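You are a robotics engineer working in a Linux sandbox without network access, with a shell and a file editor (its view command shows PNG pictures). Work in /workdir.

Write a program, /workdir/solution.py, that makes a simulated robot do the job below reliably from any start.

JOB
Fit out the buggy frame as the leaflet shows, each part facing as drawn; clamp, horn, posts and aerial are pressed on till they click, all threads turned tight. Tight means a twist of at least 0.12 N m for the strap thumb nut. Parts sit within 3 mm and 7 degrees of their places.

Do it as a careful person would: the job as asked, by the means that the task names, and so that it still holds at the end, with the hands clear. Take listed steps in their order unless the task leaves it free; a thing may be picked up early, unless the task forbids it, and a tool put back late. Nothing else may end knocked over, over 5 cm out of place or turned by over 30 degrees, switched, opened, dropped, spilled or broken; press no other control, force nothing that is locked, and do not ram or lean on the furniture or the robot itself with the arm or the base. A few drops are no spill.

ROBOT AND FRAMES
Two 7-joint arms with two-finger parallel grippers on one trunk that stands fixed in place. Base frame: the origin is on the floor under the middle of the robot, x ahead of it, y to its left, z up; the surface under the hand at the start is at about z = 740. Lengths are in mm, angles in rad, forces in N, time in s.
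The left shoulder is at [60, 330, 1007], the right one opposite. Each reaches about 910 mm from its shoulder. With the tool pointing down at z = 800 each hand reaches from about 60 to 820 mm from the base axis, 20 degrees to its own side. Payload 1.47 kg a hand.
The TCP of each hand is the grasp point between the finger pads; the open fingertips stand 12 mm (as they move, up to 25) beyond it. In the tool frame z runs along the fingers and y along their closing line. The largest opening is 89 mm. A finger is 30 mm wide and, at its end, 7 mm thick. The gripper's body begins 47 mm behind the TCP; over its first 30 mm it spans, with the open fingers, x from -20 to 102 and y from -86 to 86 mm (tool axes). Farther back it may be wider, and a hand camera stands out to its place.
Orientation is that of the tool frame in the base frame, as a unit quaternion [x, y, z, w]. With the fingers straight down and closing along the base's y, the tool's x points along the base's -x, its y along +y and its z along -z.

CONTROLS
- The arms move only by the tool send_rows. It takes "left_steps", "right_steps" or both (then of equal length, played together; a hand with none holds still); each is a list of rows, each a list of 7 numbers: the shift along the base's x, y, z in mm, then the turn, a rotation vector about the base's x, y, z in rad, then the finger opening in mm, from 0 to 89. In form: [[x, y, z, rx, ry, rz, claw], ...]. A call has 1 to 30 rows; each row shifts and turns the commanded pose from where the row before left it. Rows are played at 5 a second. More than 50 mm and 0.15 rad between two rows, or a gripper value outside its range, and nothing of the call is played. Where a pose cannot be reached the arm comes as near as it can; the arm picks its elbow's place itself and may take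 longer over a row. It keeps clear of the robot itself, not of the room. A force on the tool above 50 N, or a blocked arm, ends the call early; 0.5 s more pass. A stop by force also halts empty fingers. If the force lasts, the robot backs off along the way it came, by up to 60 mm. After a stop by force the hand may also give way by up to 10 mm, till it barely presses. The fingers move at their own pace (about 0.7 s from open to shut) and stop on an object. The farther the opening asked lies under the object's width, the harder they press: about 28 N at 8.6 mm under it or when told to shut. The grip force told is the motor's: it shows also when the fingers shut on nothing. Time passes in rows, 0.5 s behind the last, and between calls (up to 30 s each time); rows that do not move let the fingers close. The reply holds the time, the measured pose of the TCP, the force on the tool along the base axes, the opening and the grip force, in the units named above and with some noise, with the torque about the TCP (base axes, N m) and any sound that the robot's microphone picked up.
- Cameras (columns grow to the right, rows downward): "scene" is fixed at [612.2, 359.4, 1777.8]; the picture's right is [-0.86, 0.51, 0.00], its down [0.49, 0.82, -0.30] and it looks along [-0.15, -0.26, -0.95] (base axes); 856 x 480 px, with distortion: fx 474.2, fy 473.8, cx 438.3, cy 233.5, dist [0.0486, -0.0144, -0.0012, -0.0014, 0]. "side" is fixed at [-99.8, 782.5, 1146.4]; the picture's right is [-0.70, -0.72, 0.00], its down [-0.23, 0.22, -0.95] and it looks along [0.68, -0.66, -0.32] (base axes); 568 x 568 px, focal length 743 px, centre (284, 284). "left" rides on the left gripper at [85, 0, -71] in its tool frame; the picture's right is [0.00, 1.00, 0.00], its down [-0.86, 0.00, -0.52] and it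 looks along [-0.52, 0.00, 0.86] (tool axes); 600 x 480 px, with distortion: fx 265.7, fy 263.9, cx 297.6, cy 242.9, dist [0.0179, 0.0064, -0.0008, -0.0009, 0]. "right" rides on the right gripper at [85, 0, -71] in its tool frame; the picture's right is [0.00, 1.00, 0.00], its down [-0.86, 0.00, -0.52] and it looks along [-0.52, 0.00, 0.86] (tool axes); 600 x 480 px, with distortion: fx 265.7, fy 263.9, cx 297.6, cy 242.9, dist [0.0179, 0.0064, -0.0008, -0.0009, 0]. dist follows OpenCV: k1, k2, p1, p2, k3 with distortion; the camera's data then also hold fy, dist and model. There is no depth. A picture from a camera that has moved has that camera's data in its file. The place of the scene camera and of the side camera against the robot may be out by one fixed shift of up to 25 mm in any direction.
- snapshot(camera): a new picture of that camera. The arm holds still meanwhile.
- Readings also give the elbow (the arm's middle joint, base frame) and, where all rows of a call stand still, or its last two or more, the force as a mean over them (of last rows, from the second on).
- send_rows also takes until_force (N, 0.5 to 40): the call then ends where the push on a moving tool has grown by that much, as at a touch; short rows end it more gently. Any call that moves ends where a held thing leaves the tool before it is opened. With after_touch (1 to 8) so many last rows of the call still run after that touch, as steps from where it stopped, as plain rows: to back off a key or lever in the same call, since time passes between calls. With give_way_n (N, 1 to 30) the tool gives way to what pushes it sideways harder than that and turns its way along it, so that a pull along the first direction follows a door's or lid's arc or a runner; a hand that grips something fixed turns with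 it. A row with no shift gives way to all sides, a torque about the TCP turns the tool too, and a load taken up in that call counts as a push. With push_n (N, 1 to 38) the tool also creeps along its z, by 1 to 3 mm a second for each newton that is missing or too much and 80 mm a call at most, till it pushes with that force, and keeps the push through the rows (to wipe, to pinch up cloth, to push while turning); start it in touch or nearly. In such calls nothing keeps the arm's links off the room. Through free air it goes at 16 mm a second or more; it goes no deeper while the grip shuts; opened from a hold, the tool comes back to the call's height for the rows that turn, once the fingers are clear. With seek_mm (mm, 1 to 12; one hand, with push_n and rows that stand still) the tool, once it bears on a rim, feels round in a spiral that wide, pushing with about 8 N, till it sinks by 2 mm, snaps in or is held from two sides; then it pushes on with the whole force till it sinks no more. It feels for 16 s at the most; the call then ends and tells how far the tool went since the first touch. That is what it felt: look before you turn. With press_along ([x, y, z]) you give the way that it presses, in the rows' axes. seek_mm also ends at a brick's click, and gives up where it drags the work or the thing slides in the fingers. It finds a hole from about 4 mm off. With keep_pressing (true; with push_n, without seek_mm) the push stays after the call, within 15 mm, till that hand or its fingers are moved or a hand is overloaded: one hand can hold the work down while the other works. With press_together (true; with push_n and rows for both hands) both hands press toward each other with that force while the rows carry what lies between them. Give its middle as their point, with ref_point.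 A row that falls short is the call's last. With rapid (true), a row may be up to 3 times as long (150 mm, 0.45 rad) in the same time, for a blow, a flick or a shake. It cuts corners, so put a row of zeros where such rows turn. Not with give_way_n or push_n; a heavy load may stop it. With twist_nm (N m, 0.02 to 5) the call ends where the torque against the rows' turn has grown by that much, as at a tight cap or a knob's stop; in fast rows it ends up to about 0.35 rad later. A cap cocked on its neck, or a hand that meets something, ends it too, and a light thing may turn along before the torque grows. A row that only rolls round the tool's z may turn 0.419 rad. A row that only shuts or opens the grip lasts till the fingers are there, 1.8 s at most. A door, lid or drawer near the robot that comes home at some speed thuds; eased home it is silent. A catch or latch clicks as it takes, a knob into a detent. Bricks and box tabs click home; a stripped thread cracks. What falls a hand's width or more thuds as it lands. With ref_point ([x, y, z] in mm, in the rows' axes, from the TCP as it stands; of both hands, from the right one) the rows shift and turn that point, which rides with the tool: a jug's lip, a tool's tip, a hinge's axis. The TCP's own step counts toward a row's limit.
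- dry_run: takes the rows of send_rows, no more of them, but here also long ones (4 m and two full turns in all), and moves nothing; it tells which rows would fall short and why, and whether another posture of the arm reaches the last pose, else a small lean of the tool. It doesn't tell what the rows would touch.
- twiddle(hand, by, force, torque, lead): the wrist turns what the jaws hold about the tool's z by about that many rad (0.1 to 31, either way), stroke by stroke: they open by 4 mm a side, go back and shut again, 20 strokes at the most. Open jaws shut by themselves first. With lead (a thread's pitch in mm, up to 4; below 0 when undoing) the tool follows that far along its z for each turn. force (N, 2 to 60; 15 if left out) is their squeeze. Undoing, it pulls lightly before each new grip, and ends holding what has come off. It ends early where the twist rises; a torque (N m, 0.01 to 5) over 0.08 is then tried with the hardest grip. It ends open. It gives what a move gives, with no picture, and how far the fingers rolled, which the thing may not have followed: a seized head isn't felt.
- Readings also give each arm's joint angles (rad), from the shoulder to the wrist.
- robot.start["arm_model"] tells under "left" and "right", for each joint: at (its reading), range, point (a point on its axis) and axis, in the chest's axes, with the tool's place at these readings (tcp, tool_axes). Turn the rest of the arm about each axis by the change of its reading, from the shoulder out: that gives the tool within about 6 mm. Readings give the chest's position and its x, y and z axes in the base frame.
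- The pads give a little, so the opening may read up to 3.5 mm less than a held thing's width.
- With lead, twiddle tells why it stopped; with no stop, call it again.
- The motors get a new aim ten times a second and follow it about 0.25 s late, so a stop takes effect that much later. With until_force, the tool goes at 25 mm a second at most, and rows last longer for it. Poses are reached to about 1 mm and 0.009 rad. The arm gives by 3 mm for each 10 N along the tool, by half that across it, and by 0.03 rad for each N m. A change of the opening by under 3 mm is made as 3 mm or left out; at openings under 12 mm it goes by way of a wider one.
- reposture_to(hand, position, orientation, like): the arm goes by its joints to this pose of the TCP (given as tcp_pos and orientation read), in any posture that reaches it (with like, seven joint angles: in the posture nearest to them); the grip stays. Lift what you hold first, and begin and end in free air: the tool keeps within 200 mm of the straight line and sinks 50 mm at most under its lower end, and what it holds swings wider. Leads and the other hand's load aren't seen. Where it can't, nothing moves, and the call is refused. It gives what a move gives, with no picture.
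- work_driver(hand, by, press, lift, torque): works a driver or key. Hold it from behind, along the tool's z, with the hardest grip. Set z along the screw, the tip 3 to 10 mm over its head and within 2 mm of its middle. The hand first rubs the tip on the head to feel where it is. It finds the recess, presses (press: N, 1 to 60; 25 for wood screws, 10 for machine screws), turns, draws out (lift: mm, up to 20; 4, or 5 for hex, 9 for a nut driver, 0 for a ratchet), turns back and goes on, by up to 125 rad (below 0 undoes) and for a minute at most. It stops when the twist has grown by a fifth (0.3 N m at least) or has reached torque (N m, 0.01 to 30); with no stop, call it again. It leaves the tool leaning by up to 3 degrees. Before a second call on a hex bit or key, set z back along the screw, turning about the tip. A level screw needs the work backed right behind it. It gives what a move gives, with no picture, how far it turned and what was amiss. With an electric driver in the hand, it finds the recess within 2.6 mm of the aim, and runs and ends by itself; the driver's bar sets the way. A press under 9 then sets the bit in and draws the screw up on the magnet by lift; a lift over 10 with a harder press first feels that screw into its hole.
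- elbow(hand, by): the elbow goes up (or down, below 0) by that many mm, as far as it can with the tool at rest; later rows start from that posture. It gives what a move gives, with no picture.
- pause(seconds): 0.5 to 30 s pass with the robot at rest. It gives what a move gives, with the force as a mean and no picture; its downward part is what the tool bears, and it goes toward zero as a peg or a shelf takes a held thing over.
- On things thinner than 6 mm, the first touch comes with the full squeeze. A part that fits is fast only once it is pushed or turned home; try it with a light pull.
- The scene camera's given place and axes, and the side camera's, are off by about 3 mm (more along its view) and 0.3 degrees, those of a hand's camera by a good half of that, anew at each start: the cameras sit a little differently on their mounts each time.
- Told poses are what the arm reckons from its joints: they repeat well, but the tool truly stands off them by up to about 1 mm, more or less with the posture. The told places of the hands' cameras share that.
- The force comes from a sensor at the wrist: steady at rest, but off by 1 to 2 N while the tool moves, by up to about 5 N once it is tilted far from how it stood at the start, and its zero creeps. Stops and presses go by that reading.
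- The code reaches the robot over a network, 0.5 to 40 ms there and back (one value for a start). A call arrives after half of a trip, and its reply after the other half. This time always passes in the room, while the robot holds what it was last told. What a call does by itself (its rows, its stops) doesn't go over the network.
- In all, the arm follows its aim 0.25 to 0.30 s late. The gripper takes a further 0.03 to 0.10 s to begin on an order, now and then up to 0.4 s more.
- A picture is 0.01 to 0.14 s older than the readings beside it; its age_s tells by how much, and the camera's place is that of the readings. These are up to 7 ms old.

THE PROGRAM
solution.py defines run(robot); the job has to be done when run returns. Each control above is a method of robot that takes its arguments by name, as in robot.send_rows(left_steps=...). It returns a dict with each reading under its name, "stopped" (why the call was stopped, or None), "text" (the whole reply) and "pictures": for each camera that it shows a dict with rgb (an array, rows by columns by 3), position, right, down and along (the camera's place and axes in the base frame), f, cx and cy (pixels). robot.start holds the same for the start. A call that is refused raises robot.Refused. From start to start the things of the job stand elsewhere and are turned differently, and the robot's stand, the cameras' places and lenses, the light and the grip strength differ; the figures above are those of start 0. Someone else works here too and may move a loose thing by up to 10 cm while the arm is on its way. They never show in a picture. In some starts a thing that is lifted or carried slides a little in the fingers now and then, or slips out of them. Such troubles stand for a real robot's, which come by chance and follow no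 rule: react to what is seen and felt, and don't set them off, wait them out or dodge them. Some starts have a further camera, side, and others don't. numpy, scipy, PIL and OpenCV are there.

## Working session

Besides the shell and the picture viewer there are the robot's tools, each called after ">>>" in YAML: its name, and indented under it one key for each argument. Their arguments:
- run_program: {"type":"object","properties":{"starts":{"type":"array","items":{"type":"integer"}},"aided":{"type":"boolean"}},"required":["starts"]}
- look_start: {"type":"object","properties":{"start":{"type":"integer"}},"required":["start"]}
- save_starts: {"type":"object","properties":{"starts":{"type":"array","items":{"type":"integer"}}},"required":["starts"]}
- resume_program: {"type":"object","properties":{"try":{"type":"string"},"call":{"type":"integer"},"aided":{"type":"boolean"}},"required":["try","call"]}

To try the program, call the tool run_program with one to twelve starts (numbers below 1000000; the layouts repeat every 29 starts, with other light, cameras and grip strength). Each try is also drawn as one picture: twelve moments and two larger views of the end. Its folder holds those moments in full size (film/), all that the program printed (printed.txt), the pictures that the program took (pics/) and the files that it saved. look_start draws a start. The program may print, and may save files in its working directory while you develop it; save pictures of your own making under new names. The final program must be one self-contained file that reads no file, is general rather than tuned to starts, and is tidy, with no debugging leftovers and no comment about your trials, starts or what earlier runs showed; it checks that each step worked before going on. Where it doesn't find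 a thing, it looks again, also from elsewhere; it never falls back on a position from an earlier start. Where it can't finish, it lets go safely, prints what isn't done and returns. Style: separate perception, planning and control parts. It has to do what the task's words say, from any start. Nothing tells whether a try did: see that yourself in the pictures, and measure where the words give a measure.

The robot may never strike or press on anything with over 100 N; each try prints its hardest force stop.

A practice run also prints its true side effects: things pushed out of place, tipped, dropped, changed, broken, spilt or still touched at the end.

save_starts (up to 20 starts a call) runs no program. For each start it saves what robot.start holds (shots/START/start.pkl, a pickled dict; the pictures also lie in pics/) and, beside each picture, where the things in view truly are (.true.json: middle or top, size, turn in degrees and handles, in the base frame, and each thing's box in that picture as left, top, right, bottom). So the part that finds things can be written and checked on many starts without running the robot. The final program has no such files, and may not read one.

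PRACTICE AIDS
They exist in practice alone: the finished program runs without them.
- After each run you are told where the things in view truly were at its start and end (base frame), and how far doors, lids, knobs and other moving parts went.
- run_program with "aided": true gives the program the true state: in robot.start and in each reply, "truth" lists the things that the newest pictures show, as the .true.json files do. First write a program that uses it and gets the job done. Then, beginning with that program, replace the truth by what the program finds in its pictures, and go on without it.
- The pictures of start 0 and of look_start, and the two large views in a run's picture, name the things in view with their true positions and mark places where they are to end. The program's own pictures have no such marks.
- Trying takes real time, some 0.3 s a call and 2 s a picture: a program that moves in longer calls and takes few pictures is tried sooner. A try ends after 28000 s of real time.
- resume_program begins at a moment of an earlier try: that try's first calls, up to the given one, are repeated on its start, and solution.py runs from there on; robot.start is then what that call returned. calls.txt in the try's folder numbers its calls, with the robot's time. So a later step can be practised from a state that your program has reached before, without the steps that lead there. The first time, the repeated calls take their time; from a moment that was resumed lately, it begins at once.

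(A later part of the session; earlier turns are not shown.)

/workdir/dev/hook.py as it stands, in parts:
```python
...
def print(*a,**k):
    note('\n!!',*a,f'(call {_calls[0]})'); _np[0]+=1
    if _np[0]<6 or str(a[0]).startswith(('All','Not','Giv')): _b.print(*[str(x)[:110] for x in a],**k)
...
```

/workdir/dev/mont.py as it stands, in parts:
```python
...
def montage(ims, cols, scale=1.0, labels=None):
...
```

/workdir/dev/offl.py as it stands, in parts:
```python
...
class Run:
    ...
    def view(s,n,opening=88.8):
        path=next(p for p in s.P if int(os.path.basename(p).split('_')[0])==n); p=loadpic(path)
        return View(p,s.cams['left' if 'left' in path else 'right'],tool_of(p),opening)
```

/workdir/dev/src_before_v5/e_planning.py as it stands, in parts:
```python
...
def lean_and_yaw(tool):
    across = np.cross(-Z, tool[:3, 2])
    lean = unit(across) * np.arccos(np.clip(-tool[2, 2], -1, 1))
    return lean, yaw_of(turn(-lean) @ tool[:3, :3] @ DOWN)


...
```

```bash
cd /workdir; cat dev/src/d_search.py
```

```text
@dataclass(eq=False)
class Thing:
    name: str
    place: np.ndarray = None
    score: float = 0.0
    seated: bool = False

    @property
    def kind(self):
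        return KINDS[self.name]

    @property
    def body(self):
        return self.kind.shape, self.place

    @property
    def middle(self):
        return carry(self.place, self.kind.shape.middle)

    @property
    def down(self):
        """Of the directions that may point down as it rests, the one that comes nearest to that."""
        return min(np.vstack(self.kind.downs), key=lambda down: down @ self.place[2, :3])

    @property
    def fallen(self):
        """Whether it lies otherwise than is to be expected."""
        return (self.kind.downs[:self.kind.usual] @ self.down).max() < 0.99

    def nearest(self, seat):
        """Of the like poses at a seat, the one that it is turned most like."""
        return min(self.kind.variants(seat), key=lambda place: angle_between(place, self.place))

    def misfit(self, seat):
        """How far it is off a seat: in mm at its middle, and as the angles of its lean and its turn."""
        nearest = self.nearest(seat)
        lean = np.arccos(np.clip(seat[:3, 2] @ self.place[:3, 2], -1, 1))
        twist = abs(yaw_of(inverse(nearest) @ self.place)) * (self.kind.turns != ROUND)
        return np.linalg.norm(self.middle - carry(nearest, self.kind.shape.middle)), lean, twist

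    def overturned(self):
        """Its pose if it were turned over about its length, where it lies."""
        kind, shape = self.kind, self.kind.shape
        over = turn(np.pi * np.eye(3)[shape.lengthwise % 2])
        down = max(np.vstack(kind.downs), key=lambda down: down @ over @ self.down)
        over = Rotation.align_vectors([self.down], [over @ down])[0].as_matrix() @ over
        rise = ((shape.corners - shape.middle) @ np.array([self.down, down]).T).max(0) @ (1, -1)
        return self.place @ pose(shape.middle - over @ shape.middle + rise * self.down, over)

    def lookalikes(self):
        """The thing in other poses that are easily mistaken for its own."""
        axes, shape = self.place[:3, :3], self.kind.shape
        places = [turned(self.place, angle * axes @ self.down, self.middle) for angle in (np.pi, np.pi / 2)]
        if axes[2, 2] < -0.9 or (axes[2, 2] > 0.9 and self.kind.two_faced):
            places.append(self.overturned())
        if shape.radius > 45:
            places += [shifted(self.place, by * axes[:, shape.lengthwise]) for by in (11, -11)]
        return [Thing(self.name, place) for place in places]


def likeness(shape, places, view, span=0.0):
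    """Of poses with one middle, slid level by up to span, the one most like the view in colour.

    Gives that likeness, from 0 to 1, and the pose.
    """
    middle = carry(places[0], shape.middle)
    sight, distance = unit(middle - view.eye), np.linalg.norm(middle - view.eye)
    first = unit(np.cross(view.place[:3, 1], sight))
    pitch = max(shape.grain, 0.7 * distance / view.focal[0])
    inner = int(shape.radius / np.sqrt(max(1 - (shape.radius / distance) ** 2, 0.4)) / pitch) + 4
    slide = int(span / pitch)
    ticks = np.arange(-inner - slide, inner + slide + 1) * pitch
    grid = middle + ticks[None, :, None] * first + ticks[:, None, None] * np.cross(sight, first)
    core = grid[slide:len(grid) - slide, slide:len(grid) - slide]
    rays = unit(core - view.eye).reshape(-1, 3)
    seen = view.read(view.open, grid)
    matches = {colour: seen * view.read(view.match(COLOUR_NAMES[colour]), grid) + (1 - seen) * 0.4
               for colour in set(shape.colours)}
    best = -1.0, places[0]
    for place in places:
        _, colours, bodies = cast([(shape, place)], view.eye, rays)
        colours = np.where(bodies == 0, colours, -1).reshape(core.shape[:2])
        scores, total = 0, 1e-9
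        for colour, match in matches.items():
            patch = np.uint8(colours == colour)
            if patch.any():
                ring = cv2.dilate(patch, np.ones((3, 3)), iterations=3) * (colours < 0)
                weight = np.sqrt(patch.sum())
                template = patch / patch.sum() - 0.7 * ring / max(ring.sum(), 1)
                scores += weight * cv2.matchTemplate(match, np.float32(template), cv2.TM_CCORR)
                total += weight
        scores = np.atleast_2d(scores / total)
        row, column = np.unravel_index(scores.argmax(), scores.shape)
        if scores.max() > best[0]:
            ray = grid[inner + row, inner + column] - view.eye
            best = scores.max(), shifted(place, view.eye + ray * (middle[2] - view.eye[2]) / ray[2] - middle)
    return best


def best_views(points, views, most):
    """The views that show the points best: whole, near and from above."""
    merits = []
    for view in views:
        sight = points.mean(0) - view.eye
        shown = view.read(view.open, points[None]).mean() * (sight @ view.place[:3, 2] > 0)
        merits.append((shown > 0.4) * shown ** 3 * -sight[2] / (sight @ sight))
    return [views[i] for i in np.argsort(merits)[::-1][:most] if merits[i] > 0]


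def few_points(shape, place, count=40):
    return carry(place, shape.skin[::len(shape.skin) // count + 1])


LYING = (3, 3, 0.2, 0.002, 0.002, 0.08)
LEANING = (3, 3, 4, 0.2, 0.2, 0.1)


def preference(views, first, second, others):
    """How clearly the views show the first bodies rather than the second ones, from -1 to 1."""
    votes = [np.zeros(1)]
    for view in views:
        mask = view.covered(first + second, 0) * view.open
        stride = int(np.sqrt(mask.sum() / 3000)) + 1
        mask = mask[::stride, ::stride] > 0
        if mask.any():
            rays, colours = view.rays(stride * np.argwhere(mask)[:, ::-1]), np.zeros((2, *mask.shape), int)
            for image, bodies in zip(colours, (first, second)):
                image[mask] = cast(bodies + others, view.eye, rays)[1]
            differ = cv2.morphologyEx(np.uint8(colours[0] != colours[1]), cv2.MORPH_OPEN, np.ones((2, 2))) > 0
            matches = np.take_along_axis(np.array([view.match(name)[::stride, ::stride] for name in PALETTE]),
                                         colours, 0)
            votes.append((matches[0] - matches[1])[differ])
    votes = np.hstack(votes)
    return votes.sum() / (np.abs(votes).sum() + 0.03 * len(votes) + 5)


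def judged(thing, views, others, freedom, expected=False):
    """The thing fitted to the views together, with a score from 0 to 1 for its outline and colours.

    If it is expected there, like colours round it do not count against it.
    """
    shape = thing.kind.shape
    fit = fit_pose(shape, thing.place, views, freedom, [view.gripper + others for view in views],
                   slack=0.7 * (len(views) > 1))
    colours = np.mean([likeness(shape, [fit.place], view)[0] for view in views])
    if expected and colours < 0.7:
        colours = max(colours, 0.7 * preference(views, [(shape, fit.place)], [], others))
    plain = fit.place[2, 2] < -0.9 and not thing.kind.two_faced  # a plain underside fits almost any face
    odds = 0.85 if plain else 1.0
    return Thing(thing.name, fit.place, odds * np.sqrt(fit.share * max(colours, 0)))


def triangulated(thing, views):
    """A thing's pose, moved to where the lines of sight to it meet."""
    shape, normal, pull = thing.kind.shape, 0.002 * np.eye(3), np.zeros(3)
    for view in views:
        sight = unit(carry(likeness(shape, [thing.place], view, 25)[1], shape.middle) - view.eye)
        across = np.eye(3) - np.outer(sight, sight)
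        normal, pull = normal + across, pull + across @ (view.eye - thing.middle)
    return shifted(thing.place, np.linalg.solve(normal, pull))


def freely_fitted(name, starts, views, others, level):
    """The best fit, at any lean and height over the table, from some poses to start at."""
    best = Thing(name, starts[0])
    for start in starts:
        thing = Thing(name, start)
        for _ in range(2):
            thing = judged(thing, views, others, LEANING, True)
        if thing.score > best.score and carry(thing.place, thing.kind.shape.corners)[:, 2].min() > level - 1.5:
            best = thing
    return best


def leaning(lying, views, others, level):
    """A thing that was fitted as lying flat, or a pose leaning on others that the views show better."""
    shape, tilts = lying.kind.shape, [np.zeros(3)]
    if shape.radius < 30:
        tilts += [angle * turn(Z * way * np.pi / 3) @ X for angle in (0.35, 0.8) for way in range(6)]
    starts = [turned(start, tilt, carry(start, shape.middle))
              for start in (lying.place, triangulated(lying, views)) for tilt in tilts]
    best = freely_fitted(lying.name, starts, views, others, level)
    return likeliest(best, best.lookalikes(), views, others, LEANING) if best.score > lying.score + 0.04 else lying


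def perched(poor, views, others, level):
    """A thing that was fitted poorly, or a pose on top of others near there that the views show clearly."""
    kind, shape, best = poor.kind, poor.kind.shape, Thing(poor.name)
    yaws = np.linspace(0, 2 * np.pi, int(2 * shape.radius / shape.grain) + 1, endpoint=False)
    starts = [likeness(shape, [kind.resting(down, *poor.middle[:2], level + rise, yaw) for yaw in yaws], view, 40)[1]
              for down, rise, view in itertools.product(kind.rests, (16, 34), views[:2])]
    while (better := freely_fitted(poor.name, starts, views, others, level)).score > best.score + 0.02:
        best, stride = better, 0.2 * shape.radius * better.place[:3, shape.lengthwise]
        starts = [shifted(turned(best.place, angle * Z, best.middle), way * stride)
                  for angle, way in itertools.product((-0.22, 0, 0.22), (-1, 0, 1))]
    if best.score < max(0.62, poor.score + 0.08):
        return poor
    return likeliest(best, best.lookalikes(), views, others, LEANING)


def likeliest(best, rivals, views, others, freedom):
    """A fitted thing, or the one of its rivals that the views clearly show better."""
    for rival in rivals:
        rival = judged(rival, views, others, freedom, True)
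        lead, needed = rival.score - best.score, 0.3 * (best.place[2, 2] > -0.9)
        if lead > -0.15 and 3 * lead + preference(views, [rival.body], [best.body], others) > needed:
            best = rival
    return best


def fit_held(thing, view, pads, others):
    """Fits a thing that is held at a point between the pads, and may have slid down or tipped there."""
    line = view.tool[:3, 1]
    down = unit(line * line[2] - Z)
    pivot, choices = carry(inverse(thing.place), pads), []
    for slide, tip in ((0, 0), (4.5, 0), (9, 0), (14, 0), (0, 0.35), (0, -0.35), (0, 0.7), (0, -0.7)):
        if tip and max(choice[1].share for choice in choices) > 0.4:
            break
        start = shifted(turned(thing.place, tip * line, pads), slide * down)
        axes = np.array([np.cross(line, down), line, down]).T if slide else view.tool[:3, :3]
        freedom = (0.5, 0.6, 1.5, 0.012, 0.02, 0.015) if slide else (1.5, 0.6, 0.15, 0.012, 0.05, 0.015)
        fit = fit_pose(thing.kind.shape, start, [view], freedom, [view.gripper + others], axes, pivot, 10)
        aside = (carry(fit.place, pivot) - carry(start, pivot)) @ axes[:, 0]
        doubt = 0.02 * aside ** 2 + (0.12 + 0.005 * slide if slide else 0.3 * bool(tip))
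        choices.append((fit.share - doubt, fit))
    return max(choices, key=lambda choice: choice[0])[1]


class Chart:
    """A grid of square cells over the table."""

    def __init__(self, cell):
        self.cell, self.corner = cell, np.array([120.0, -760.0])
        self.size = int(900 / cell), int(1380 / cell)
        self.centres = self.corner + cell * (np.dstack(np.indices(self.size)) + 0.5)

    def index(self, points):
        cells = ((points[..., :2] - self.corner) / self.cell).astype(int)
        return np.clip(cells[..., 0], 0, self.size[0] - 1), np.clip(cells[..., 1], 0, self.size[1] - 1)

    def at_level(self, level):
        return np.dstack([self.centres, np.broadcast_to(level, self.size)])

    def grown(self, image, by):
        width = 2 * int(round(by / self.cell)) + 1
        return cv2.dilate(image, cv2.getStructuringElement(cv2.MORPH_ELLIPSE, (width, width)))

    def blurred(self, image, by):
        return cv2.GaussianBlur(image, (0, 0), by / self.cell)

    def heights(self, bodies, level):
        """The height of the highest body over each cell."""
        heights = np.full(self.size, level, np.float32)
        solids = [carry(place, np.vstack([s.bottom, s.top])) for shape, place in bodies for s in shape.solids]
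        for corners in sorted(solids, key=lambda corners: corners[:, 2].max()):
            cells = np.rint(16 * ((corners[:, :2] - self.corner) / self.cell - 0.5)).astype(np.int32)
            cv2.fillConvexPoly(heights, cv2.convexHull(cells[:, ::-1].copy()), corners[:, 2].max(), shift=4)
        return heights

    def shrunk(self, image, by):
        return image.max() - self.grown(image.max() - image, by)

    def patches(self, image, area):
        """The connected patches of an image that are larger than area."""
        _, labels, stats, _ = cv2.connectedComponentsWithStats(image, connectivity=4)
        return image * (stats[labels, cv2.CC_STAT_AREA] * self.cell ** 2 > area)

    def around(self, point, radius):
        return np.float32(np.linalg.norm(self.centres - point[:2], axis=-1) < radius)


ROUGH, FINE = Chart(4.0), Chart(1.0)
CLUTTER = 45  # the height taken for things that are not known


def search(name, rests, views, region, levels, known, most):
    """Things of a kind that the views show in a region of the rough chart, the likeliest first.

    levels holds the height that a thing would rest at over each cell, known the other bodies.
    """
    kind, guesses = KINDS[name], []
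    shape = kind.shape
    alike = GREYS if kind.key in GREYS else [kind.key]
    unknown = [view.open * (1 - view.covered(known, 1, alike)) for view in views]
    evidences = {}
    for down in rests:
        lying = kind.resting(down, 0, 0, 0, 0)
        keyed = carry(lying, shape.skin[shape.skin_colours == COLOUR_NAMES.index(kind.key)])
        height = 5 * round(np.median(keyed[:, 2]) / 5)
        if height not in evidences:
            grid = ROUGH.at_level(levels + height)
            evidences[height] = region * (
                sum(view.read(view.match(kind.key) * mask, grid) for view, mask in zip(views, unknown))
                / np.maximum(sum(view.read(view.open, grid) for view in views), 1))
        reach = np.linalg.norm(carry(lying, shape.corners)[:, :2], axis=1).max()
        spread = max(0.8 * np.sqrt(keyed[:, :2].var(0).sum()), 5)
        bumps = ROUGH.blurred(evidences[height], spread) - ROUGH.blurred(evidences[height], 2 * spread)
        peaks = np.argwhere((bumps == ROUGH.grown(bumps, 8)) & (bumps > max(0.02, 0.15 * bumps.max())))
        period = 2 * np.pi
        if abs(unit(down)[2]) > 0.999:
            period /= kind.turns if kind.turns < ROUND else np.inf
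        yaws = np.linspace(0, period, int(period * reach / (3 * shape.grain)) + 1, endpoint=False)
        for cell in sorted(map(tuple, peaks), key=lambda cell: -bumps[cell])[:most]:
            places = [kind.resting(down, *ROUGH.centres[cell], levels[cell], yaw) for yaw in yaws]
            span = 0.4 * reach + np.hypot(*keyed.mean(0)[:2]) + 8
            for view in best_views(few_points(shape, places[0]), views, 2):
                score, place = likeness(shape, places, view, span)
                guesses.append(Thing(name, place, score))
    guesses.sort(key=lambda thing: -thing.score)
    found = []
    for guess in guesses[:6]:
        near = best_views(few_points(shape, guess.place), views, 3)
        if near and guess.score > max(0.25, 0.6 * guesses[0].score):
            fits = sorted((judged(guess, [view], known, LYING) for view in near), key=lambda thing: -thing.score)
            found.append(Thing(name, fits[0].place, np.mean([thing.score for thing in fits[:2]])))
    return sorted(found, key=lambda thing: -thing.score)


def overlap(a, b):
    """The share of the smaller of two things that lies in or at the other, as seen from above."""
    a, b = sorted((a, b), key=lambda thing: thing.kind.shape.radius)
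    hull = cv2.convexHull(np.float32(carry(b.place, b.kind.shape.corners)[:, :2]))
    return np.mean([cv2.pointPolygonTest(hull, (x, y), False) > 0 for x, y, _ in few_points(*a.body)])


class Scene:
    """What is known of the table and of the things on it."""

    def __init__(self, views, level):
        self.level, self.things, self.leaflets = level, [], []
        self.lost = {}    # for each name, the places where such a thing went missing
        self.haunts = []  # the part in work as it lay and as it is to sit: dropped there, it may fall in
        self.unknown = np.full(ROUGH.size, level, np.float32)
        self.bare = self.bare_table(views)
        self.top = cv2.fillConvexPoly(np.zeros_like(self.bare), cv2.convexHull(cv2.findNonZero(self.bare)), 1)

    def bodies(self, *without):
        return [thing.body for thing in self.things if thing not in without]

    def named(self, *names):
        return [thing for thing in self.things if thing.name in names]

    def forget(self, thing):
        self.things.remove(thing)
        self.lost.setdefault(thing.name, []).append(thing.middle)

    def seat(self, step):
        """Where a step's part has to end; the horn goes where the servo really sits."""
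        if step.name == "horn":
            servo = self.named("servo")[0].place
            return pose(carry(servo, SPLINE), self.named("frame")[0].place[:3, :3])
        return self.named("frame")[0].place @ step.seat

    def shown(self, views, images):
        """The cells where images of the views mostly say yes."""
        grid = ROUGH.at_level(self.level)
        seen = sum(view.read(view.open, grid) for view in views)
        return np.uint8(sum(view.read(view.open * image, grid) for view, image in zip(views, images))
                        > 0.4 * np.maximum(seen, 1))

    def bare_table(self, views):
        """The cells where the views show the table, or where known things hide it."""
        bare = self.shown(views, [np.maximum(view.match("table") - view.match("white"),
                                             view.covered(self.bodies() + self.leaflets, 3)) for view in views])
        return ROUGH.patches(cv2.morphologyEx(bare, cv2.MORPH_OPEN, np.ones((3, 3))), 1e5)

    def spot(self, wanted, views, region, least, usual=True):
        """Those of the wanted things (names, repeated as often as they occur) that the views show."""
        wanted, known = list(wanted), self.bodies()
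        bases = self.named("rack", "cradle") if usual else self.things
        levels = ROUGH.heights([thing.body for thing in bases], self.level)
        found = [thing for name in dict.fromkeys(wanted) for thing in search(
            name, KINDS[name].rests[:KINDS[name].usual if usual else None], views, region, levels, known, 8)]
        spotted = []
        for thing in sorted(found, key=lambda thing: -thing.score):
            rivals = spotted + [other for other in self.things if other.kind.key == thing.kind.key]
            if thing.name in wanted and thing.score > least and all(overlap(thing, other) < 0.3 for other in rivals):
                wanted.remove(thing.name)
                spotted.append(thing)
        return spotted

    def add(self, things):
        """Takes things in; they account for what was not known where they lie."""
        self.things += things
        explained = ROUGH.grown(ROUGH.heights([thing.body for thing in things], 0), 20) > 0
        self.unknown[explained & (self.unknown <= self.level + CLUTTER)] = self.level
        return things

    def find(self, wanted, views, region, least, usual=True):
        """Takes in those of the wanted things that the views show."""
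        return self.add(self.spot(wanted, views, region, least, usual))

    def take_stock(self, views):
        """Finds the frame, the stands and then the parts: first where they are usually laid out."""
        for name in ("frame", "rack", "cradle"):
            self.find([name], views, self.top, 0.45)
        self.find_leaflets(views)
        self.map_table(views)
        racked = ROUGH.heights([thing.body for thing in self.named("rack")], 0) > 0
        self.find([name for name in self.missing() if name in RACKED], views, racked, 0.45)
        for rack, stay in itertools.product(self.named("rack"), self.named(*STAYS)[:1]):
            x, y, _ = carry(inverse(rack.place), stay.middle)
            from_stay = flat_pose(x, y, 0, np.pi * (y < 0)) @ pose((-np.sign(x * y) * SOCKET[0], -SOCKET[1], 0))
            self.things.append(Thing("holders", rack.place @ from_stay))
        for frame in self.named("frame"):
            near = self.usable * ROUGH.around(frame.middle, 460)
            near *= np.abs(ROUGH.centres[..., 1] - frame.middle[1]) < 380
            for region, least in ((near, 0.6), (self.usable, 0.65), (near, 0.5)):
                self.find(self.missing(), views, region, least)
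        self.map_table(views)

    def missing(self):
        names = [step.name for step in STEPS]
        for thing in self.named(*names):
            names.remove(thing.name)
        return names

    def find_leaflets(self, views):
        """Finds the leaflets' stands, each by a straight stretch of the near edge of all that is paper."""
        paper = self.shown(views, [view.match("white") * (1 - view.covered(self.bodies(), 3)) for view in views])
        paper = ROUGH.grown(ROUGH.shrunk(ROUGH.grown(paper * ROUGH.shrunk(self.top, 20), 12), 20), 8)
        paper = ROUGH.patches(paper, 22000)
        columns = np.flatnonzero(paper.any(0))
        front = ROUGH.at_level(self.level)[paper.argmax(0)[columns], columns]
        while len(front):
            lines = []
            for yaw in np.radians(np.arange(-30, 30, 0.5)):
                depth, along, _ = (front @ turn(Z * yaw)).T
                near = depth[np.maximum(6 - np.abs(depth - depth[:, None]), 0).sum(1).argmax()]
                on = np.flatnonzero(np.abs(depth - near) < 6)
                on = max(np.split(on, np.flatnonzero(np.diff(along[on]) > 60) + 1), key=len)
                lines.append(((6 - np.abs(depth[on] - near)).sum(), yaw, near, on, along[on]))
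            _, yaw, near, on, along = max(lines, key=lambda line: line[0])
            if len(on) * ROUGH.cell < 120:
                break
            self.leaflets.append((leaflet_shape(along.min() - 4, along.max() + 4),
                                  pose(self.level * Z, turn(Z * yaw)) @ pose((near - 4) * X)))
            front = np.delete(front, np.s_[on[0]:on[-1] + 1], 0)

    def map_table(self, views):
        """Marks where things may lie, and guesses the height of all that is not known."""
        self.bare = self.bare_table(views)
        self.usable = ROUGH.grown(ROUGH.shrunk(ROUGH.grown(self.bare, 44), 44), 16)
        self.unknown = np.float32(self.level + CLUTTER * (1 - self.bare) * ROUGH.shrunk(self.top, 20))
        for shape, place in self.leaflets:
            depth, along, _ = carry(inverse(place), ROUGH.at_level(self.level)).transpose(2, 0, 1)
            under = (depth > 0) & (along > shape.lows[0, 1]) & (along < shape.highs[0, 1])
            self.unknown[under] = self.level + np.minimum(10 + LEAFLET_SLOPE * depth[under], LEAFLET_HEIGHT)
            self.usable[under] = 0

    def ground(self, thing):
        """The heights of the table and of the larger things that a thing might lie on."""
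        larger = [other for other in self.things if other.kind.shape.radius > thing.kind.shape.radius]
        return ROUGH.heights([other.body for other in larger if thing.fallen or other.name != "holders"], self.level)

    def open_space(self, thing):
        """For each cell, how far the bare table reaches all round it, if a thing is thought away."""
        free = self.bare * ROUGH.shrunk(self.top, 12) * (self.unknown <= self.level)
        free[ROUGH.heights(self.bodies(thing), self.level) > self.level] = 0
        return cv2.distanceTransform(free, cv2.DIST_L2, 5) * ROUGH.cell

    def unsettled(self, thing):
        """Whether a thing is at the edge of another, so that it may lean."""
        ground, skin = self.ground(thing), carry(thing.place, thing.kind.shape.skin)
        cells, heights = ROUGH.index(skin), skin[:, 2]
        return ((heights - ROUGH.grown(ground, 4)[cells]).min() < -2
                or (heights - ground[cells])[heights < heights.min() + 3].max() > 5)

    def refit(self, thing, views):
        """Brings a thing's pose up to date from close views, its lean too if there are several."""
        others = self.bodies(thing)
        best = judged(thing, views, others, LYING, True)
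        rivals = best.lookalikes()
        if best.score < 0.5:
            rivals += search(thing.name, thing.kind.rests, views, ROUGH.around(thing.middle, 30),
                             self.ground(thing), others, 2)[:2]
        best = likeliest(best, rivals, views, others, LYING)
        if len(views) > 1:
            best = leaning(best, views, others, self.level)
            if best.score < 0.6 and (self.ground(thing) * ROUGH.around(thing.middle, 45)).max() > self.level + 10:
                best = perched(best, views, others, self.level)
        if best.score < 0.38 or any(overlap(best, twin) > 0.5 for twin in self.named(thing.name) if twin is not thing):
            return False
        thing.place, thing.score = thing.nearest(best.place), best.score
        return True

    def review(self, view, centre, *without):
        """Follows the loose things round a point that have moved, and forgets those that are gone."""
        for thing in self.named("rack", "cradle", *(step.name for step in STEPS)):
            if thing.seated or thing in without or np.linalg.norm(thing.middle - centre) > 160:
                continue
            nearer = [other.body for other in self.things
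                      if other is not thing and other.middle[2] > thing.middle[2] - 3]
            shown = view.read(view.open * (1 - view.covered(nearer, 0)), few_points(*thing.body)[None]).mean()
            if shown > 0.75 and likeness(thing.kind.shape, [thing.place], view, 8)[0] < 0.2:
                note("    review:", thing.name, "has moved")  # DEV
                self.forget(thing)
                self.find([thing.name], [view], ROUGH.around(thing.middle, 130), 0.55)

    def move_frame(self, place):
        """Moves the frame to a pose, and all that is seated on it."""
        change = place @ inverse(self.named("frame")[0].place)
        for thing in self.things:
            if thing.seated or thing.name == "frame":
                thing.place = change @ thing.place
```

```bash
cd /workdir; cat dev/offl.py; cat dev/t_wb.py; cat dev/t_244.py; cat dev/t_243.py; cat runs/061_start252/printed.txt; ls runs/061_start252 runs/061_start252/pics | head -20; tail -5 runs/061_start252/calls.txt
```

```text
"""views from a final run's pictures"""
from lib import *
def pics(run): return sorted(glob.glob(f'/workdir/runs/{run}/pics/*.png'),key=lambda p:int(os.path.basename(p).split('_')[0]))
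def tool_of(p):
    cam=pose(p['position'],Rotation.from_matrix(np.array([p['right'],p['down'],p['along']]).T).as_matrix())
    return cam@inverse(TOLD)
TOLD=pose((85, 0, -70.7), turn(-0.5433 * Y) @ turn(np.pi / 2 * Z))
class Run:
    def __init__(s,run):
        s.P=[p for p in pics(run) if not os.path.basename(p).startswith('000')]; s.cams={'left':Camera(),'right':Camera()}; s.survey=[]
        for side in s.cams:
            own=[s.view(int(os.path.basename(p).split('_')[0])) for p in s.P[:12] if side in p]
            s.cams[side].calibrate(own); s.survey+=own
    def view(s,n,opening=88.8):
        path=next(p for p in s.P if int(os.path.basename(p).split('_')[0])==n); p=loadpic(path)
        return View(p,s.cams['left' if 'left' in path else 'right'],tool_of(p),opening)
from lib import *
def first(d,side):
    P=sorted((p for p in glob.glob(d+f'/pics/*_{side}.png') if not os.path.basename(p).startswith('000')),key=lambda p:int(os.path.basename(p).split('_')[0]))
    return P[:6] if len(P)>=6 and int(os.path.basename(P[0]).split('_')[0])<45 else None
def shift(some,windows):
    hue=some/some[:,1:2]; t=np.array([157,140,108.])/140
    for w in windows: t=np.median(hue[(np.abs(hue-t).max(1)<w)&(some[:,1]>70)],0)
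    return t
rows=[]
for d in sorted(glob.glob('/workdir/runs/0[3-6]*')):
    for side in ('left','right'):
        P=first(d,side)
        if not P: continue
        S=[cv2.imread(p)[...,::-1][:440:4,::4].reshape(-1,3)+1.0 for p in P]
        old=shift(S[0],[.13]); new=shift(S[0],[.25,.16,.1,.07,.05,.05]); al=[shift(s,[.25,.16,.1,.07,.05,.05]) for s in S]
        hue=S[0]/S[0][:,1:2]; share=((np.abs(hue-new).max(1)<.05)&(S[0][:,1]>70)).mean()
        rows.append((np.abs(old-new).max(),d[-12:],side,old[::2].round(3),new[::2].round(3),np.median(al,0)[::2].round(3),round(share,2),round(np.median(S[0][np.abs(hue-new).max(1)<.05,1]))))
print(len(rows)); A=np.array([r[4] for r in rows]); print(A.mean(0),A.std(0),A.min(0),A.max(0),'share min',min(r[6] for r in rows),'bright',min(r[7] for r in rows),max(r[7] for r in rows))
for r in sorted(rows,key=lambda r:-r[0])[:10]: print(round(r[0],3),*r[1:])
print('first vs all',sorted((round(np.abs(r[4]-r[5]).max(),3),r[1],r[2]) for r in rows)[-6:])
Q=[]
for r in rows:
    im=cv2.imread(first(glob.glob('/workdir/runs/'+r[1])[0],r[2])[0])[...,::-1]+1.0
    g=np.median(im[468:478,200:400].reshape(-1,3),0); Q.append(np.r_[r[4]/(g/g[1])[::2],g[1],(g/g[1])[::2]])
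Q=np.array(Q); print('table/housing',Q.mean(0).round(3),Q.std(0).round(3),Q.min(0).round(3),Q.max(0).round(3))
print([ (r[1],r[2],q.round(2)) for r,q in zip(rows,Q) if np.abs(q[:2]-Q.mean(0)[:2]).max()>.05 or '244' in r[1]])
from offl import *
import sys
R=Run(sys.argv[1]); sc=Scene(R.survey,740.); sc.take_stock(R.survey)
print([(s.lows[0,1].round(),s.highs[0,1].round(),p[:2,3].round(),round(np.degrees(yaw_of(p)))) for s,p in sc.leaflets])
paper = sc.shown(R.survey, [v.match("white") * (1 - v.covered(sc.bodies(), 3)) for v in R.survey])
g=ROUGH.at_level(740.); w=sum(v.read(v.open,g) for v in R.survey); rgb=np.dstack([sum(v.read(v.open*v.rgb[...,c].astype(np.float32),g) for v in R.survey)/np.maximum(w,1e-3) for c in (2,1,0)])
u=np.uint8(np.clip((sc.unknown-740)*2,0,255))
ims=[np.uint8(np.clip(rgb,0,255)),np.dstack([paper*255,sc.bare*200,sc.top*80]).astype(np.uint8),np.dstack([u,u,u])]
im=np.hstack([cv2.resize(i[::-1,::-1],None,fx=1.5,fy=1.5) for i in ims])
row=np.hstack([cv2.resize(cv2.imread(R.P[k]),(im.shape[1]//3,int(im.shape[1]//3*0.8))) for k in (6,7,12)])
cv2.imwrite('/workdir/out/m.png',np.vstack([im[:,:row.shape[1]],row]))
from offl import *
R=Run('061_start243'); FR=KINDS['frame'].shape; F=pose((630,-96,740),turn(np.radians(-90)*Z)); sh=KINDS['motor'].shape
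parts=lambda F:[(KINDS[s.name].shape,F@s.seat) for s in STEPS[:3]]
for n,op,held in [(137,35,1),(139,35,1),(141,35,1),(150,60,0),(163,46,0),(167,46,0),(177,80,0),(247,14,0),(348,60,0),(364,88.8,0),(402,88.8,0)]:
    v=R.view(n,op)
    for play in (3,1): f=fit_pose(FR,F,[v],play*np.array([1,1,.2,.001,.001,.006]),[v.gripper+parts(F)],pivot=np.array([-66,38,10.]),reach=int(3+4*play)); F=f.place if f.share>.3 else F
    seat=F@STEPS[3].seat; out=[]
    st=seat if not held else shifted(seat,(v.tool[2,3]-(fingertip(35)-12)*0-seat[2,3]-8)*Z)
    for fr in ((3,3,.2,.002,.002,.08),(3,3,4,.2,.2,.1)):
        best=None
        for dz in ((0,) if not held and fr[2]<1 else (-6,-3,0,3,6)):
            g=fit_pose(sh,shifted(st,dz*Z),[v],fr,[v.gripper+parts(F)+[(FR,F)]],axes=F[:3,:3],reach=8)
            if best is None or g.share>best.share: best=g
        ax=F[:3,:3].T@best.place[:3,2]
        out.append(f"{best.share:.2f} {(F[:3,:3].T@(best.place[:3,3]-seat[:3,3])).round(1)} pitch {np.degrees(np.arcsin(ax[2])):.1f}")
    print(n,'frame %.2f'%f.share,'eye',carry(inverse(F),v.eye).round(),'tool',carry(inverse(F),v.tool[:3,3]).round(1),' | '.join(out),flush=True)
motor: the motor is not where it was
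motor: the motor is not home
nut: the nut moved in the fingers
nut: the nut moved in the fingers
nut: the nut moved in the fingers
nut: the nut moved in the fingers
nut: the nut moved in the fingers
nut: the nut moved in the fingers
nut: the nut moved in the fingers
nut: the nut moved in the fingers
nut: the nut moved in the fingers
nut: the nut moved in the fingers
nut: the nut moved in the fingers
nut: the nut moved in the fingers
Giving up: the nut could not be fitted.
Not done: nut, tall stay, short stay, post, aerial.
runs/061_start252:
calls.txt
film
film.png
pics
printed.txt
solution.py

runs/061_start252/pics:
000_left.json
000_left.png
000_right.json
000_right.png
000_scene.json
000_scene.png
000_side.json
000_side.png
007_left.json
007_left.png
009_left.json
992 1350.0 s dry_run
993 1353.9 s send_rows
994 1353.9 s snapshot
995 1355.8 s dry_run
996 1360.5 s send_rows
```

```bash
cd /workdir; ls runs/061_start252/pics/*.png | sed 's/.*\///' | sort -n | tail -70 | tr '\n' ' '; echo; cat dev/mont.py; grep -n "twiddle" runs/061_start252/calls.txt
```

```text
694_right.png 700_right.png 703_right.png 705_right.png 707_right.png 718_right.png 722_right.png 730_right.png 733_right.png 736_right.png 743_right.png 746_right.png 748_right.png 750_right.png 761_right.png 765_right.png 773_right.png 776_right.png 779_right.png 785_right.png 788_right.png 790_right.png 792_right.png 810_right.png 814_right.png 822_right.png 825_right.png 828_right.png 834_right.png 837_right.png 839_right.png 841_right.png 850_right.png 855_right.png 863_right.png 866_right.png 869_right.png 875_right.png 878_right.png 880_right.png 882_right.png 900_right.png 904_right.png 913_right.png 916_right.png 919_right.png 925_right.png 928_right.png 930_right.png 941_right.png 945_right.png 953_right.png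 956_right.png 959_right.png 966_right.png 969_right.png 971_right.png 973_right.png 985_right.png 989_right.png 997_right.png 1000_right.png 1003_right.png 1009_right.png 1012_right.png 1014_right.png 1034_right.png 1038_right.png 1047_right.png 1050_right.png 
import sys, cv2, numpy as np
def montage(ims, cols, scale=1.0, labels=None):
    ims=[cv2.resize(i,None,fx=scale,fy=scale,interpolation=cv2.INTER_AREA if scale<1 else cv2.INTER_CUBIC) if scale!=1 else i.copy() for i in ims]
    h=max(i.shape[0] for i in ims); w=max(i.shape[1] for i in ims)
    rows=(len(ims)+cols-1)//cols
    out=np.zeros((rows*h,cols*w,3),np.uint8)
    for k,i in enumerate(ims):
        if i.ndim==2: i=cv2.cvtColor(i,cv2.COLOR_GRAY2BGR)
        if labels: cv2.putText(i,str(labels[k]),(4,16),0,0.55,(0,0,0),3); cv2.putText(i,str(labels[k]),(4,16),0,0.55,(0,255,255),1)
        out[k//cols*h:k//cols*h+i.shape[0],k%cols*w:k%cols*w+i.shape[1]]=i
    return out
if __name__=='__main__':
    out,cols,scale=sys.argv[1],int(sys.argv[2]),float(sys.argv[3])
    fs=sys.argv[4:]
    cv2.imwrite(out,montage([cv2.imread(f) for f in fs],cols,scale,[f[-28:] for f in fs]))
595:595 850.0 s twiddle
598:598 926.4 s twiddle
```

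```bash
cd /workdir; ls runs/061_start252/pics/*.png | sed 's/.*\///' | sort -n | awk -F_ '$1>560 && $1<710' | tr '\n' ' '; cd runs/061_start252/pics; python3 - <<'E'
import sys; sys.path.insert(0,'/workdir/dev')
import cv2, numpy as np, glob
from mont import montage
N=[n for n in sorted(int(f.split('_')[0]) for f in glob.glob('*_right.png')) if 605<n<800]
ims=[cv2.imread(f'{n:03d}_right.png')[200:400,200:400] for n in N]
cv2.imwrite('/workdir/out/m.png',montage(ims,8,1.0,N))
E
```

```text
568_right.png 572_right.png 575_right.png 582_right.png 585_right.png 587_right.png 589_right.png 603_right.png 607_right.png 615_right.png 619_right.png 622_right.png 628_right.png 631_right.png 633_right.png 635_right.png 644_right.png 651_right.png 654_right.png 660_right.png 663_right.png 665_right.png 675_right.png 679_right.png 687_right.png 690_right.png 694_right.png 700_right.png 703_right.png 705_right.png 707_right.png 
```

View /workdir/out/m.png

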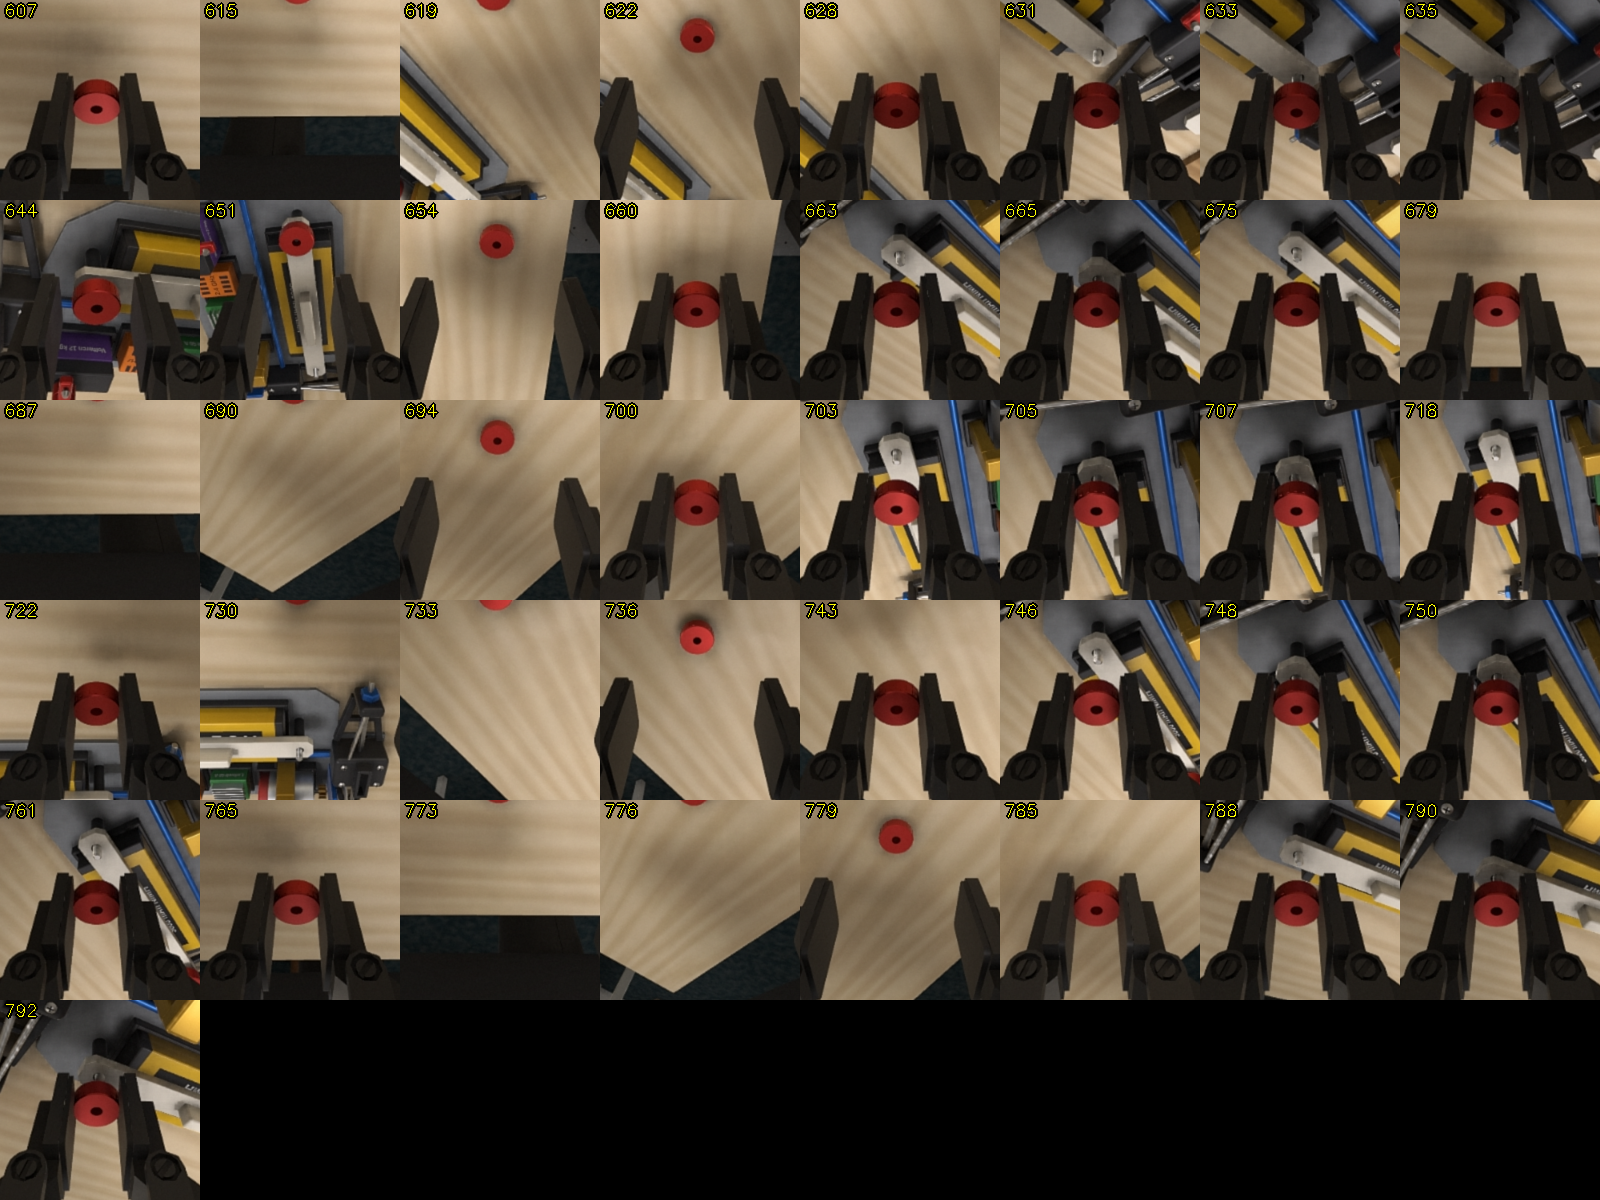

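```bash
cd /workdir; sed -n '583,722p' runs/061_start252/calls.txt | awk '{printf "%s:%s:%s ", $1,$2,substr($4,1,4)}'; echo; cat > dev/t_252.py <<'E'
from offl import *
R=Run('061_start252')
print(R.cams['right'].mount[:3,3], R.cams['left'].mount[:3,3])
for n in (582,585,587,589,603,607,622,628,631,633,635,644,654,660,663,665,675,694,700,703,705,707,718,736,743,746,748,750,761):
    v=R.view(n,20); print(n,v.tool[:3,3].round(1),v.tool[:3,2].round(3),round(np.degrees(lean_and_yaw(v.tool)[1])))
E
cd dev; python3 t_252.py; grep -n "nut" src/b_models.py
```

```text
583:776.9:send 584:776.9:snap 585:778.1:send 586:778.1:snap 587:779.2:send 588:779.2:snap 589:780.4:send 590:781.3:send 591:782.8:send 592:787.7:send 593:788.9:send 594:789.8:send 595:850.0:twid 596:850.0:snap 597:851.2:send 598:926.4:twid 599:928.1:send 600:929.3:send 601:930.9:send 602:930.9:snap 603:931.2:dry_ 604:933.4:send 605:933.4:snap 606:934.5:send 607:937.5:send 608:938.9:send 609:940.2:send 610:941.2:send 611:941.2:snap 612:941.3:dry_ 613:945.7:send 614:945.7:snap 615:947.0:send 616:947.0:snap 617:948.1:send 618:949.3:send 619:950.2:send 620:951.2:send 621:952.1:send 622:953.3:send 623:954.6:send 624:954.7:dry_ 625:955.7:send 626:955.7:snap 627:956.8:send 628:956.9:dry_ 629:958.8:send 630:958.8:snap 631:960.8:send 632:963.0:send 633:964.8:send 634:965.9:send 635:967.5:send 636:967.5:dry_ 637:968.6:send 638:968.6:snap 639:968.7:dry_ 640:971.3:send 641:971.3:snap 642:973.6:dry_ 643:975.2:send 644:975.2:snap 645:976.4:send 646:979.4:send 647:980.5:send 648:981.9:send 649:982.8:send 650:982.8:snap 651:983.0:dry_ 652:987.3:send 653:987.3:snap 654:988.4:send 655:988.4:snap 656:989.6:send 657:989.6:snap 658:990.8:send 659:992.1:send 660:993.0:send 661:994.0:send 662:994.9:send 663:995.9:send 664:997.0:send 665:998.4:send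 666:998.5:dry_ 667:999.4:send 668:999.4:snap 669:1000.6:send 670:1000.7:dry_ 671:1004.2:send 672:1004.2:snap 673:1006.4:send 674:1008.7:send 675:1010.7:send 676:1011.8:send 677:1013.4:send 678:1013.5:dry_ 679:1014.6:send 680:1014.6:snap 681:1014.8:dry_ 682:1018.5:send 683:1018.5:snap 684:1020.8:dry_ 685:1021.7:send 686:1021.7:snap 687:1022.9:send 688:1025.8:send 689:1027.0:send 690:1028.3:send 691:1029.3:send 692:1029.3:snap 693:1029.4:dry_ 694:1031.0:send 695:1031.0:snap 696:1032.1:send 697:1032.1:snap 698:1033.3:send 699:1033.3:snap 700:1034.4:send 701:1035.7:send 702:1036.6:send 703:1037.6:send 704:1038.5:send 705:1039.5:send 706:1040.7:send 707:1042.1:send 708:1042.1:dry_ 709:1043.1:send 710:1043.1:snap 711:1044.2:send 712:1044.3:dry_ 713:1046.6:send 714:1046.6:snap 715:1048.6:send 716:1051.0:send 717:1053.0:send 718:1054.1:send 719:1055.7:send 720:1055.7:dry_ 721:1057.2:send 722:1057.2:snap 
[ 87.062   0.579 -70.492] [ 86.632   2.026 -72.539]
582 [415.6 -69.  812.7] [-0.004  0.002 -1.   ] -121
585 [542.1 -71.2 829.9] [-0.069 -0.019 -0.997] -166
587 [542.6 -70.9 810. ] [-0.069 -0.019 -0.997] -166
589 [542.4 -72.  810.3] [-0.069 -0.018 -0.997] -167
603 [541.8 -71.8 834.9] [-0.063 -0.019 -0.998] -164
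607 [423.6 -70.  800.6] [-0.037 -0.002 -0.999] -180
622 [422.5 -70.  826.7] [ 0.002  0.009 -1.   ] 60
628 [421.6 -71.4 811.3] [ 0.004  0.    -1.   ] 60
631 [538.8 -71.  828.9] [-0.052 -0.053 -0.997] -136
633 [539.  -70.2 808.5] [-0.052 -0.054 -0.997] -135
635 [539.  -70.6 807.8] [-0.038 -0.033 -0.999] -135
644 [538.5 -74.9 802.5] [ 0.012  0.061 -0.998] 11
654 [ 348.3 -257.   825.3] [ 0.004  0.003 -1.   ] 90
660 [ 349.4 -256.4  812.5] [ 0.     0.002 -1.   ] 90
663 [540.5  84.  827.3] [-0.052 -0.047 -0.998] -135
665 [540.9  84.2 807.4] [-0.048 -0.051 -0.998] -135
675 [541.6  83.4 832.2] [-0.043 -0.044 -0.998] -135
694 [423.3  81.2 826.5] [-0.002  0.    -1.   ] 120
700 [424.1  80.9 811.3] [ 0.003  0.004 -1.   ] 120
703 [540.8  84.3 828.9] [-0.022 -0.078 -0.997] -105
705 [540.1  84.6 807.4] [-0.023 -0.079 -0.997] -105
707 [541.5  85.3 808.6] [-0.022 -0.088 -0.996] -105
718 [541.2  85.1 833. ] [-0.03  -0.089 -0.996] -105
736 [416.2  81.3 826.4] [ 0.001  0.    -1.   ] -120
743 [416.7  81.4 811.3] [ 0.  0. -1.] -119
746 [539.4  83.3 827.8] [-0.038 -0.068 -0.997] -120
748 [540.8  84.7 809.2] [-0.023 -0.047 -0.999] -120
750 [539.3  83.2 807.2] [-0.037 -0.068 -0.997] -120
761 [539.6  83.6 832.5] [-0.039 -0.072 -0.997] -119
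190:    "nut": Kind([peg("red", 0, 0, 3, 11.5, 10.9, sides=28), peg("red", 0, 0, 0, 3, 7), hole(0, 0, 11.5, 2.8),
237:    Step("nut", pose((78, -38, 32.7)), 7.0, "thread"),
238:    Step("nut", pose((-78, -38, 32.7)), 7.0, "thread"),
```

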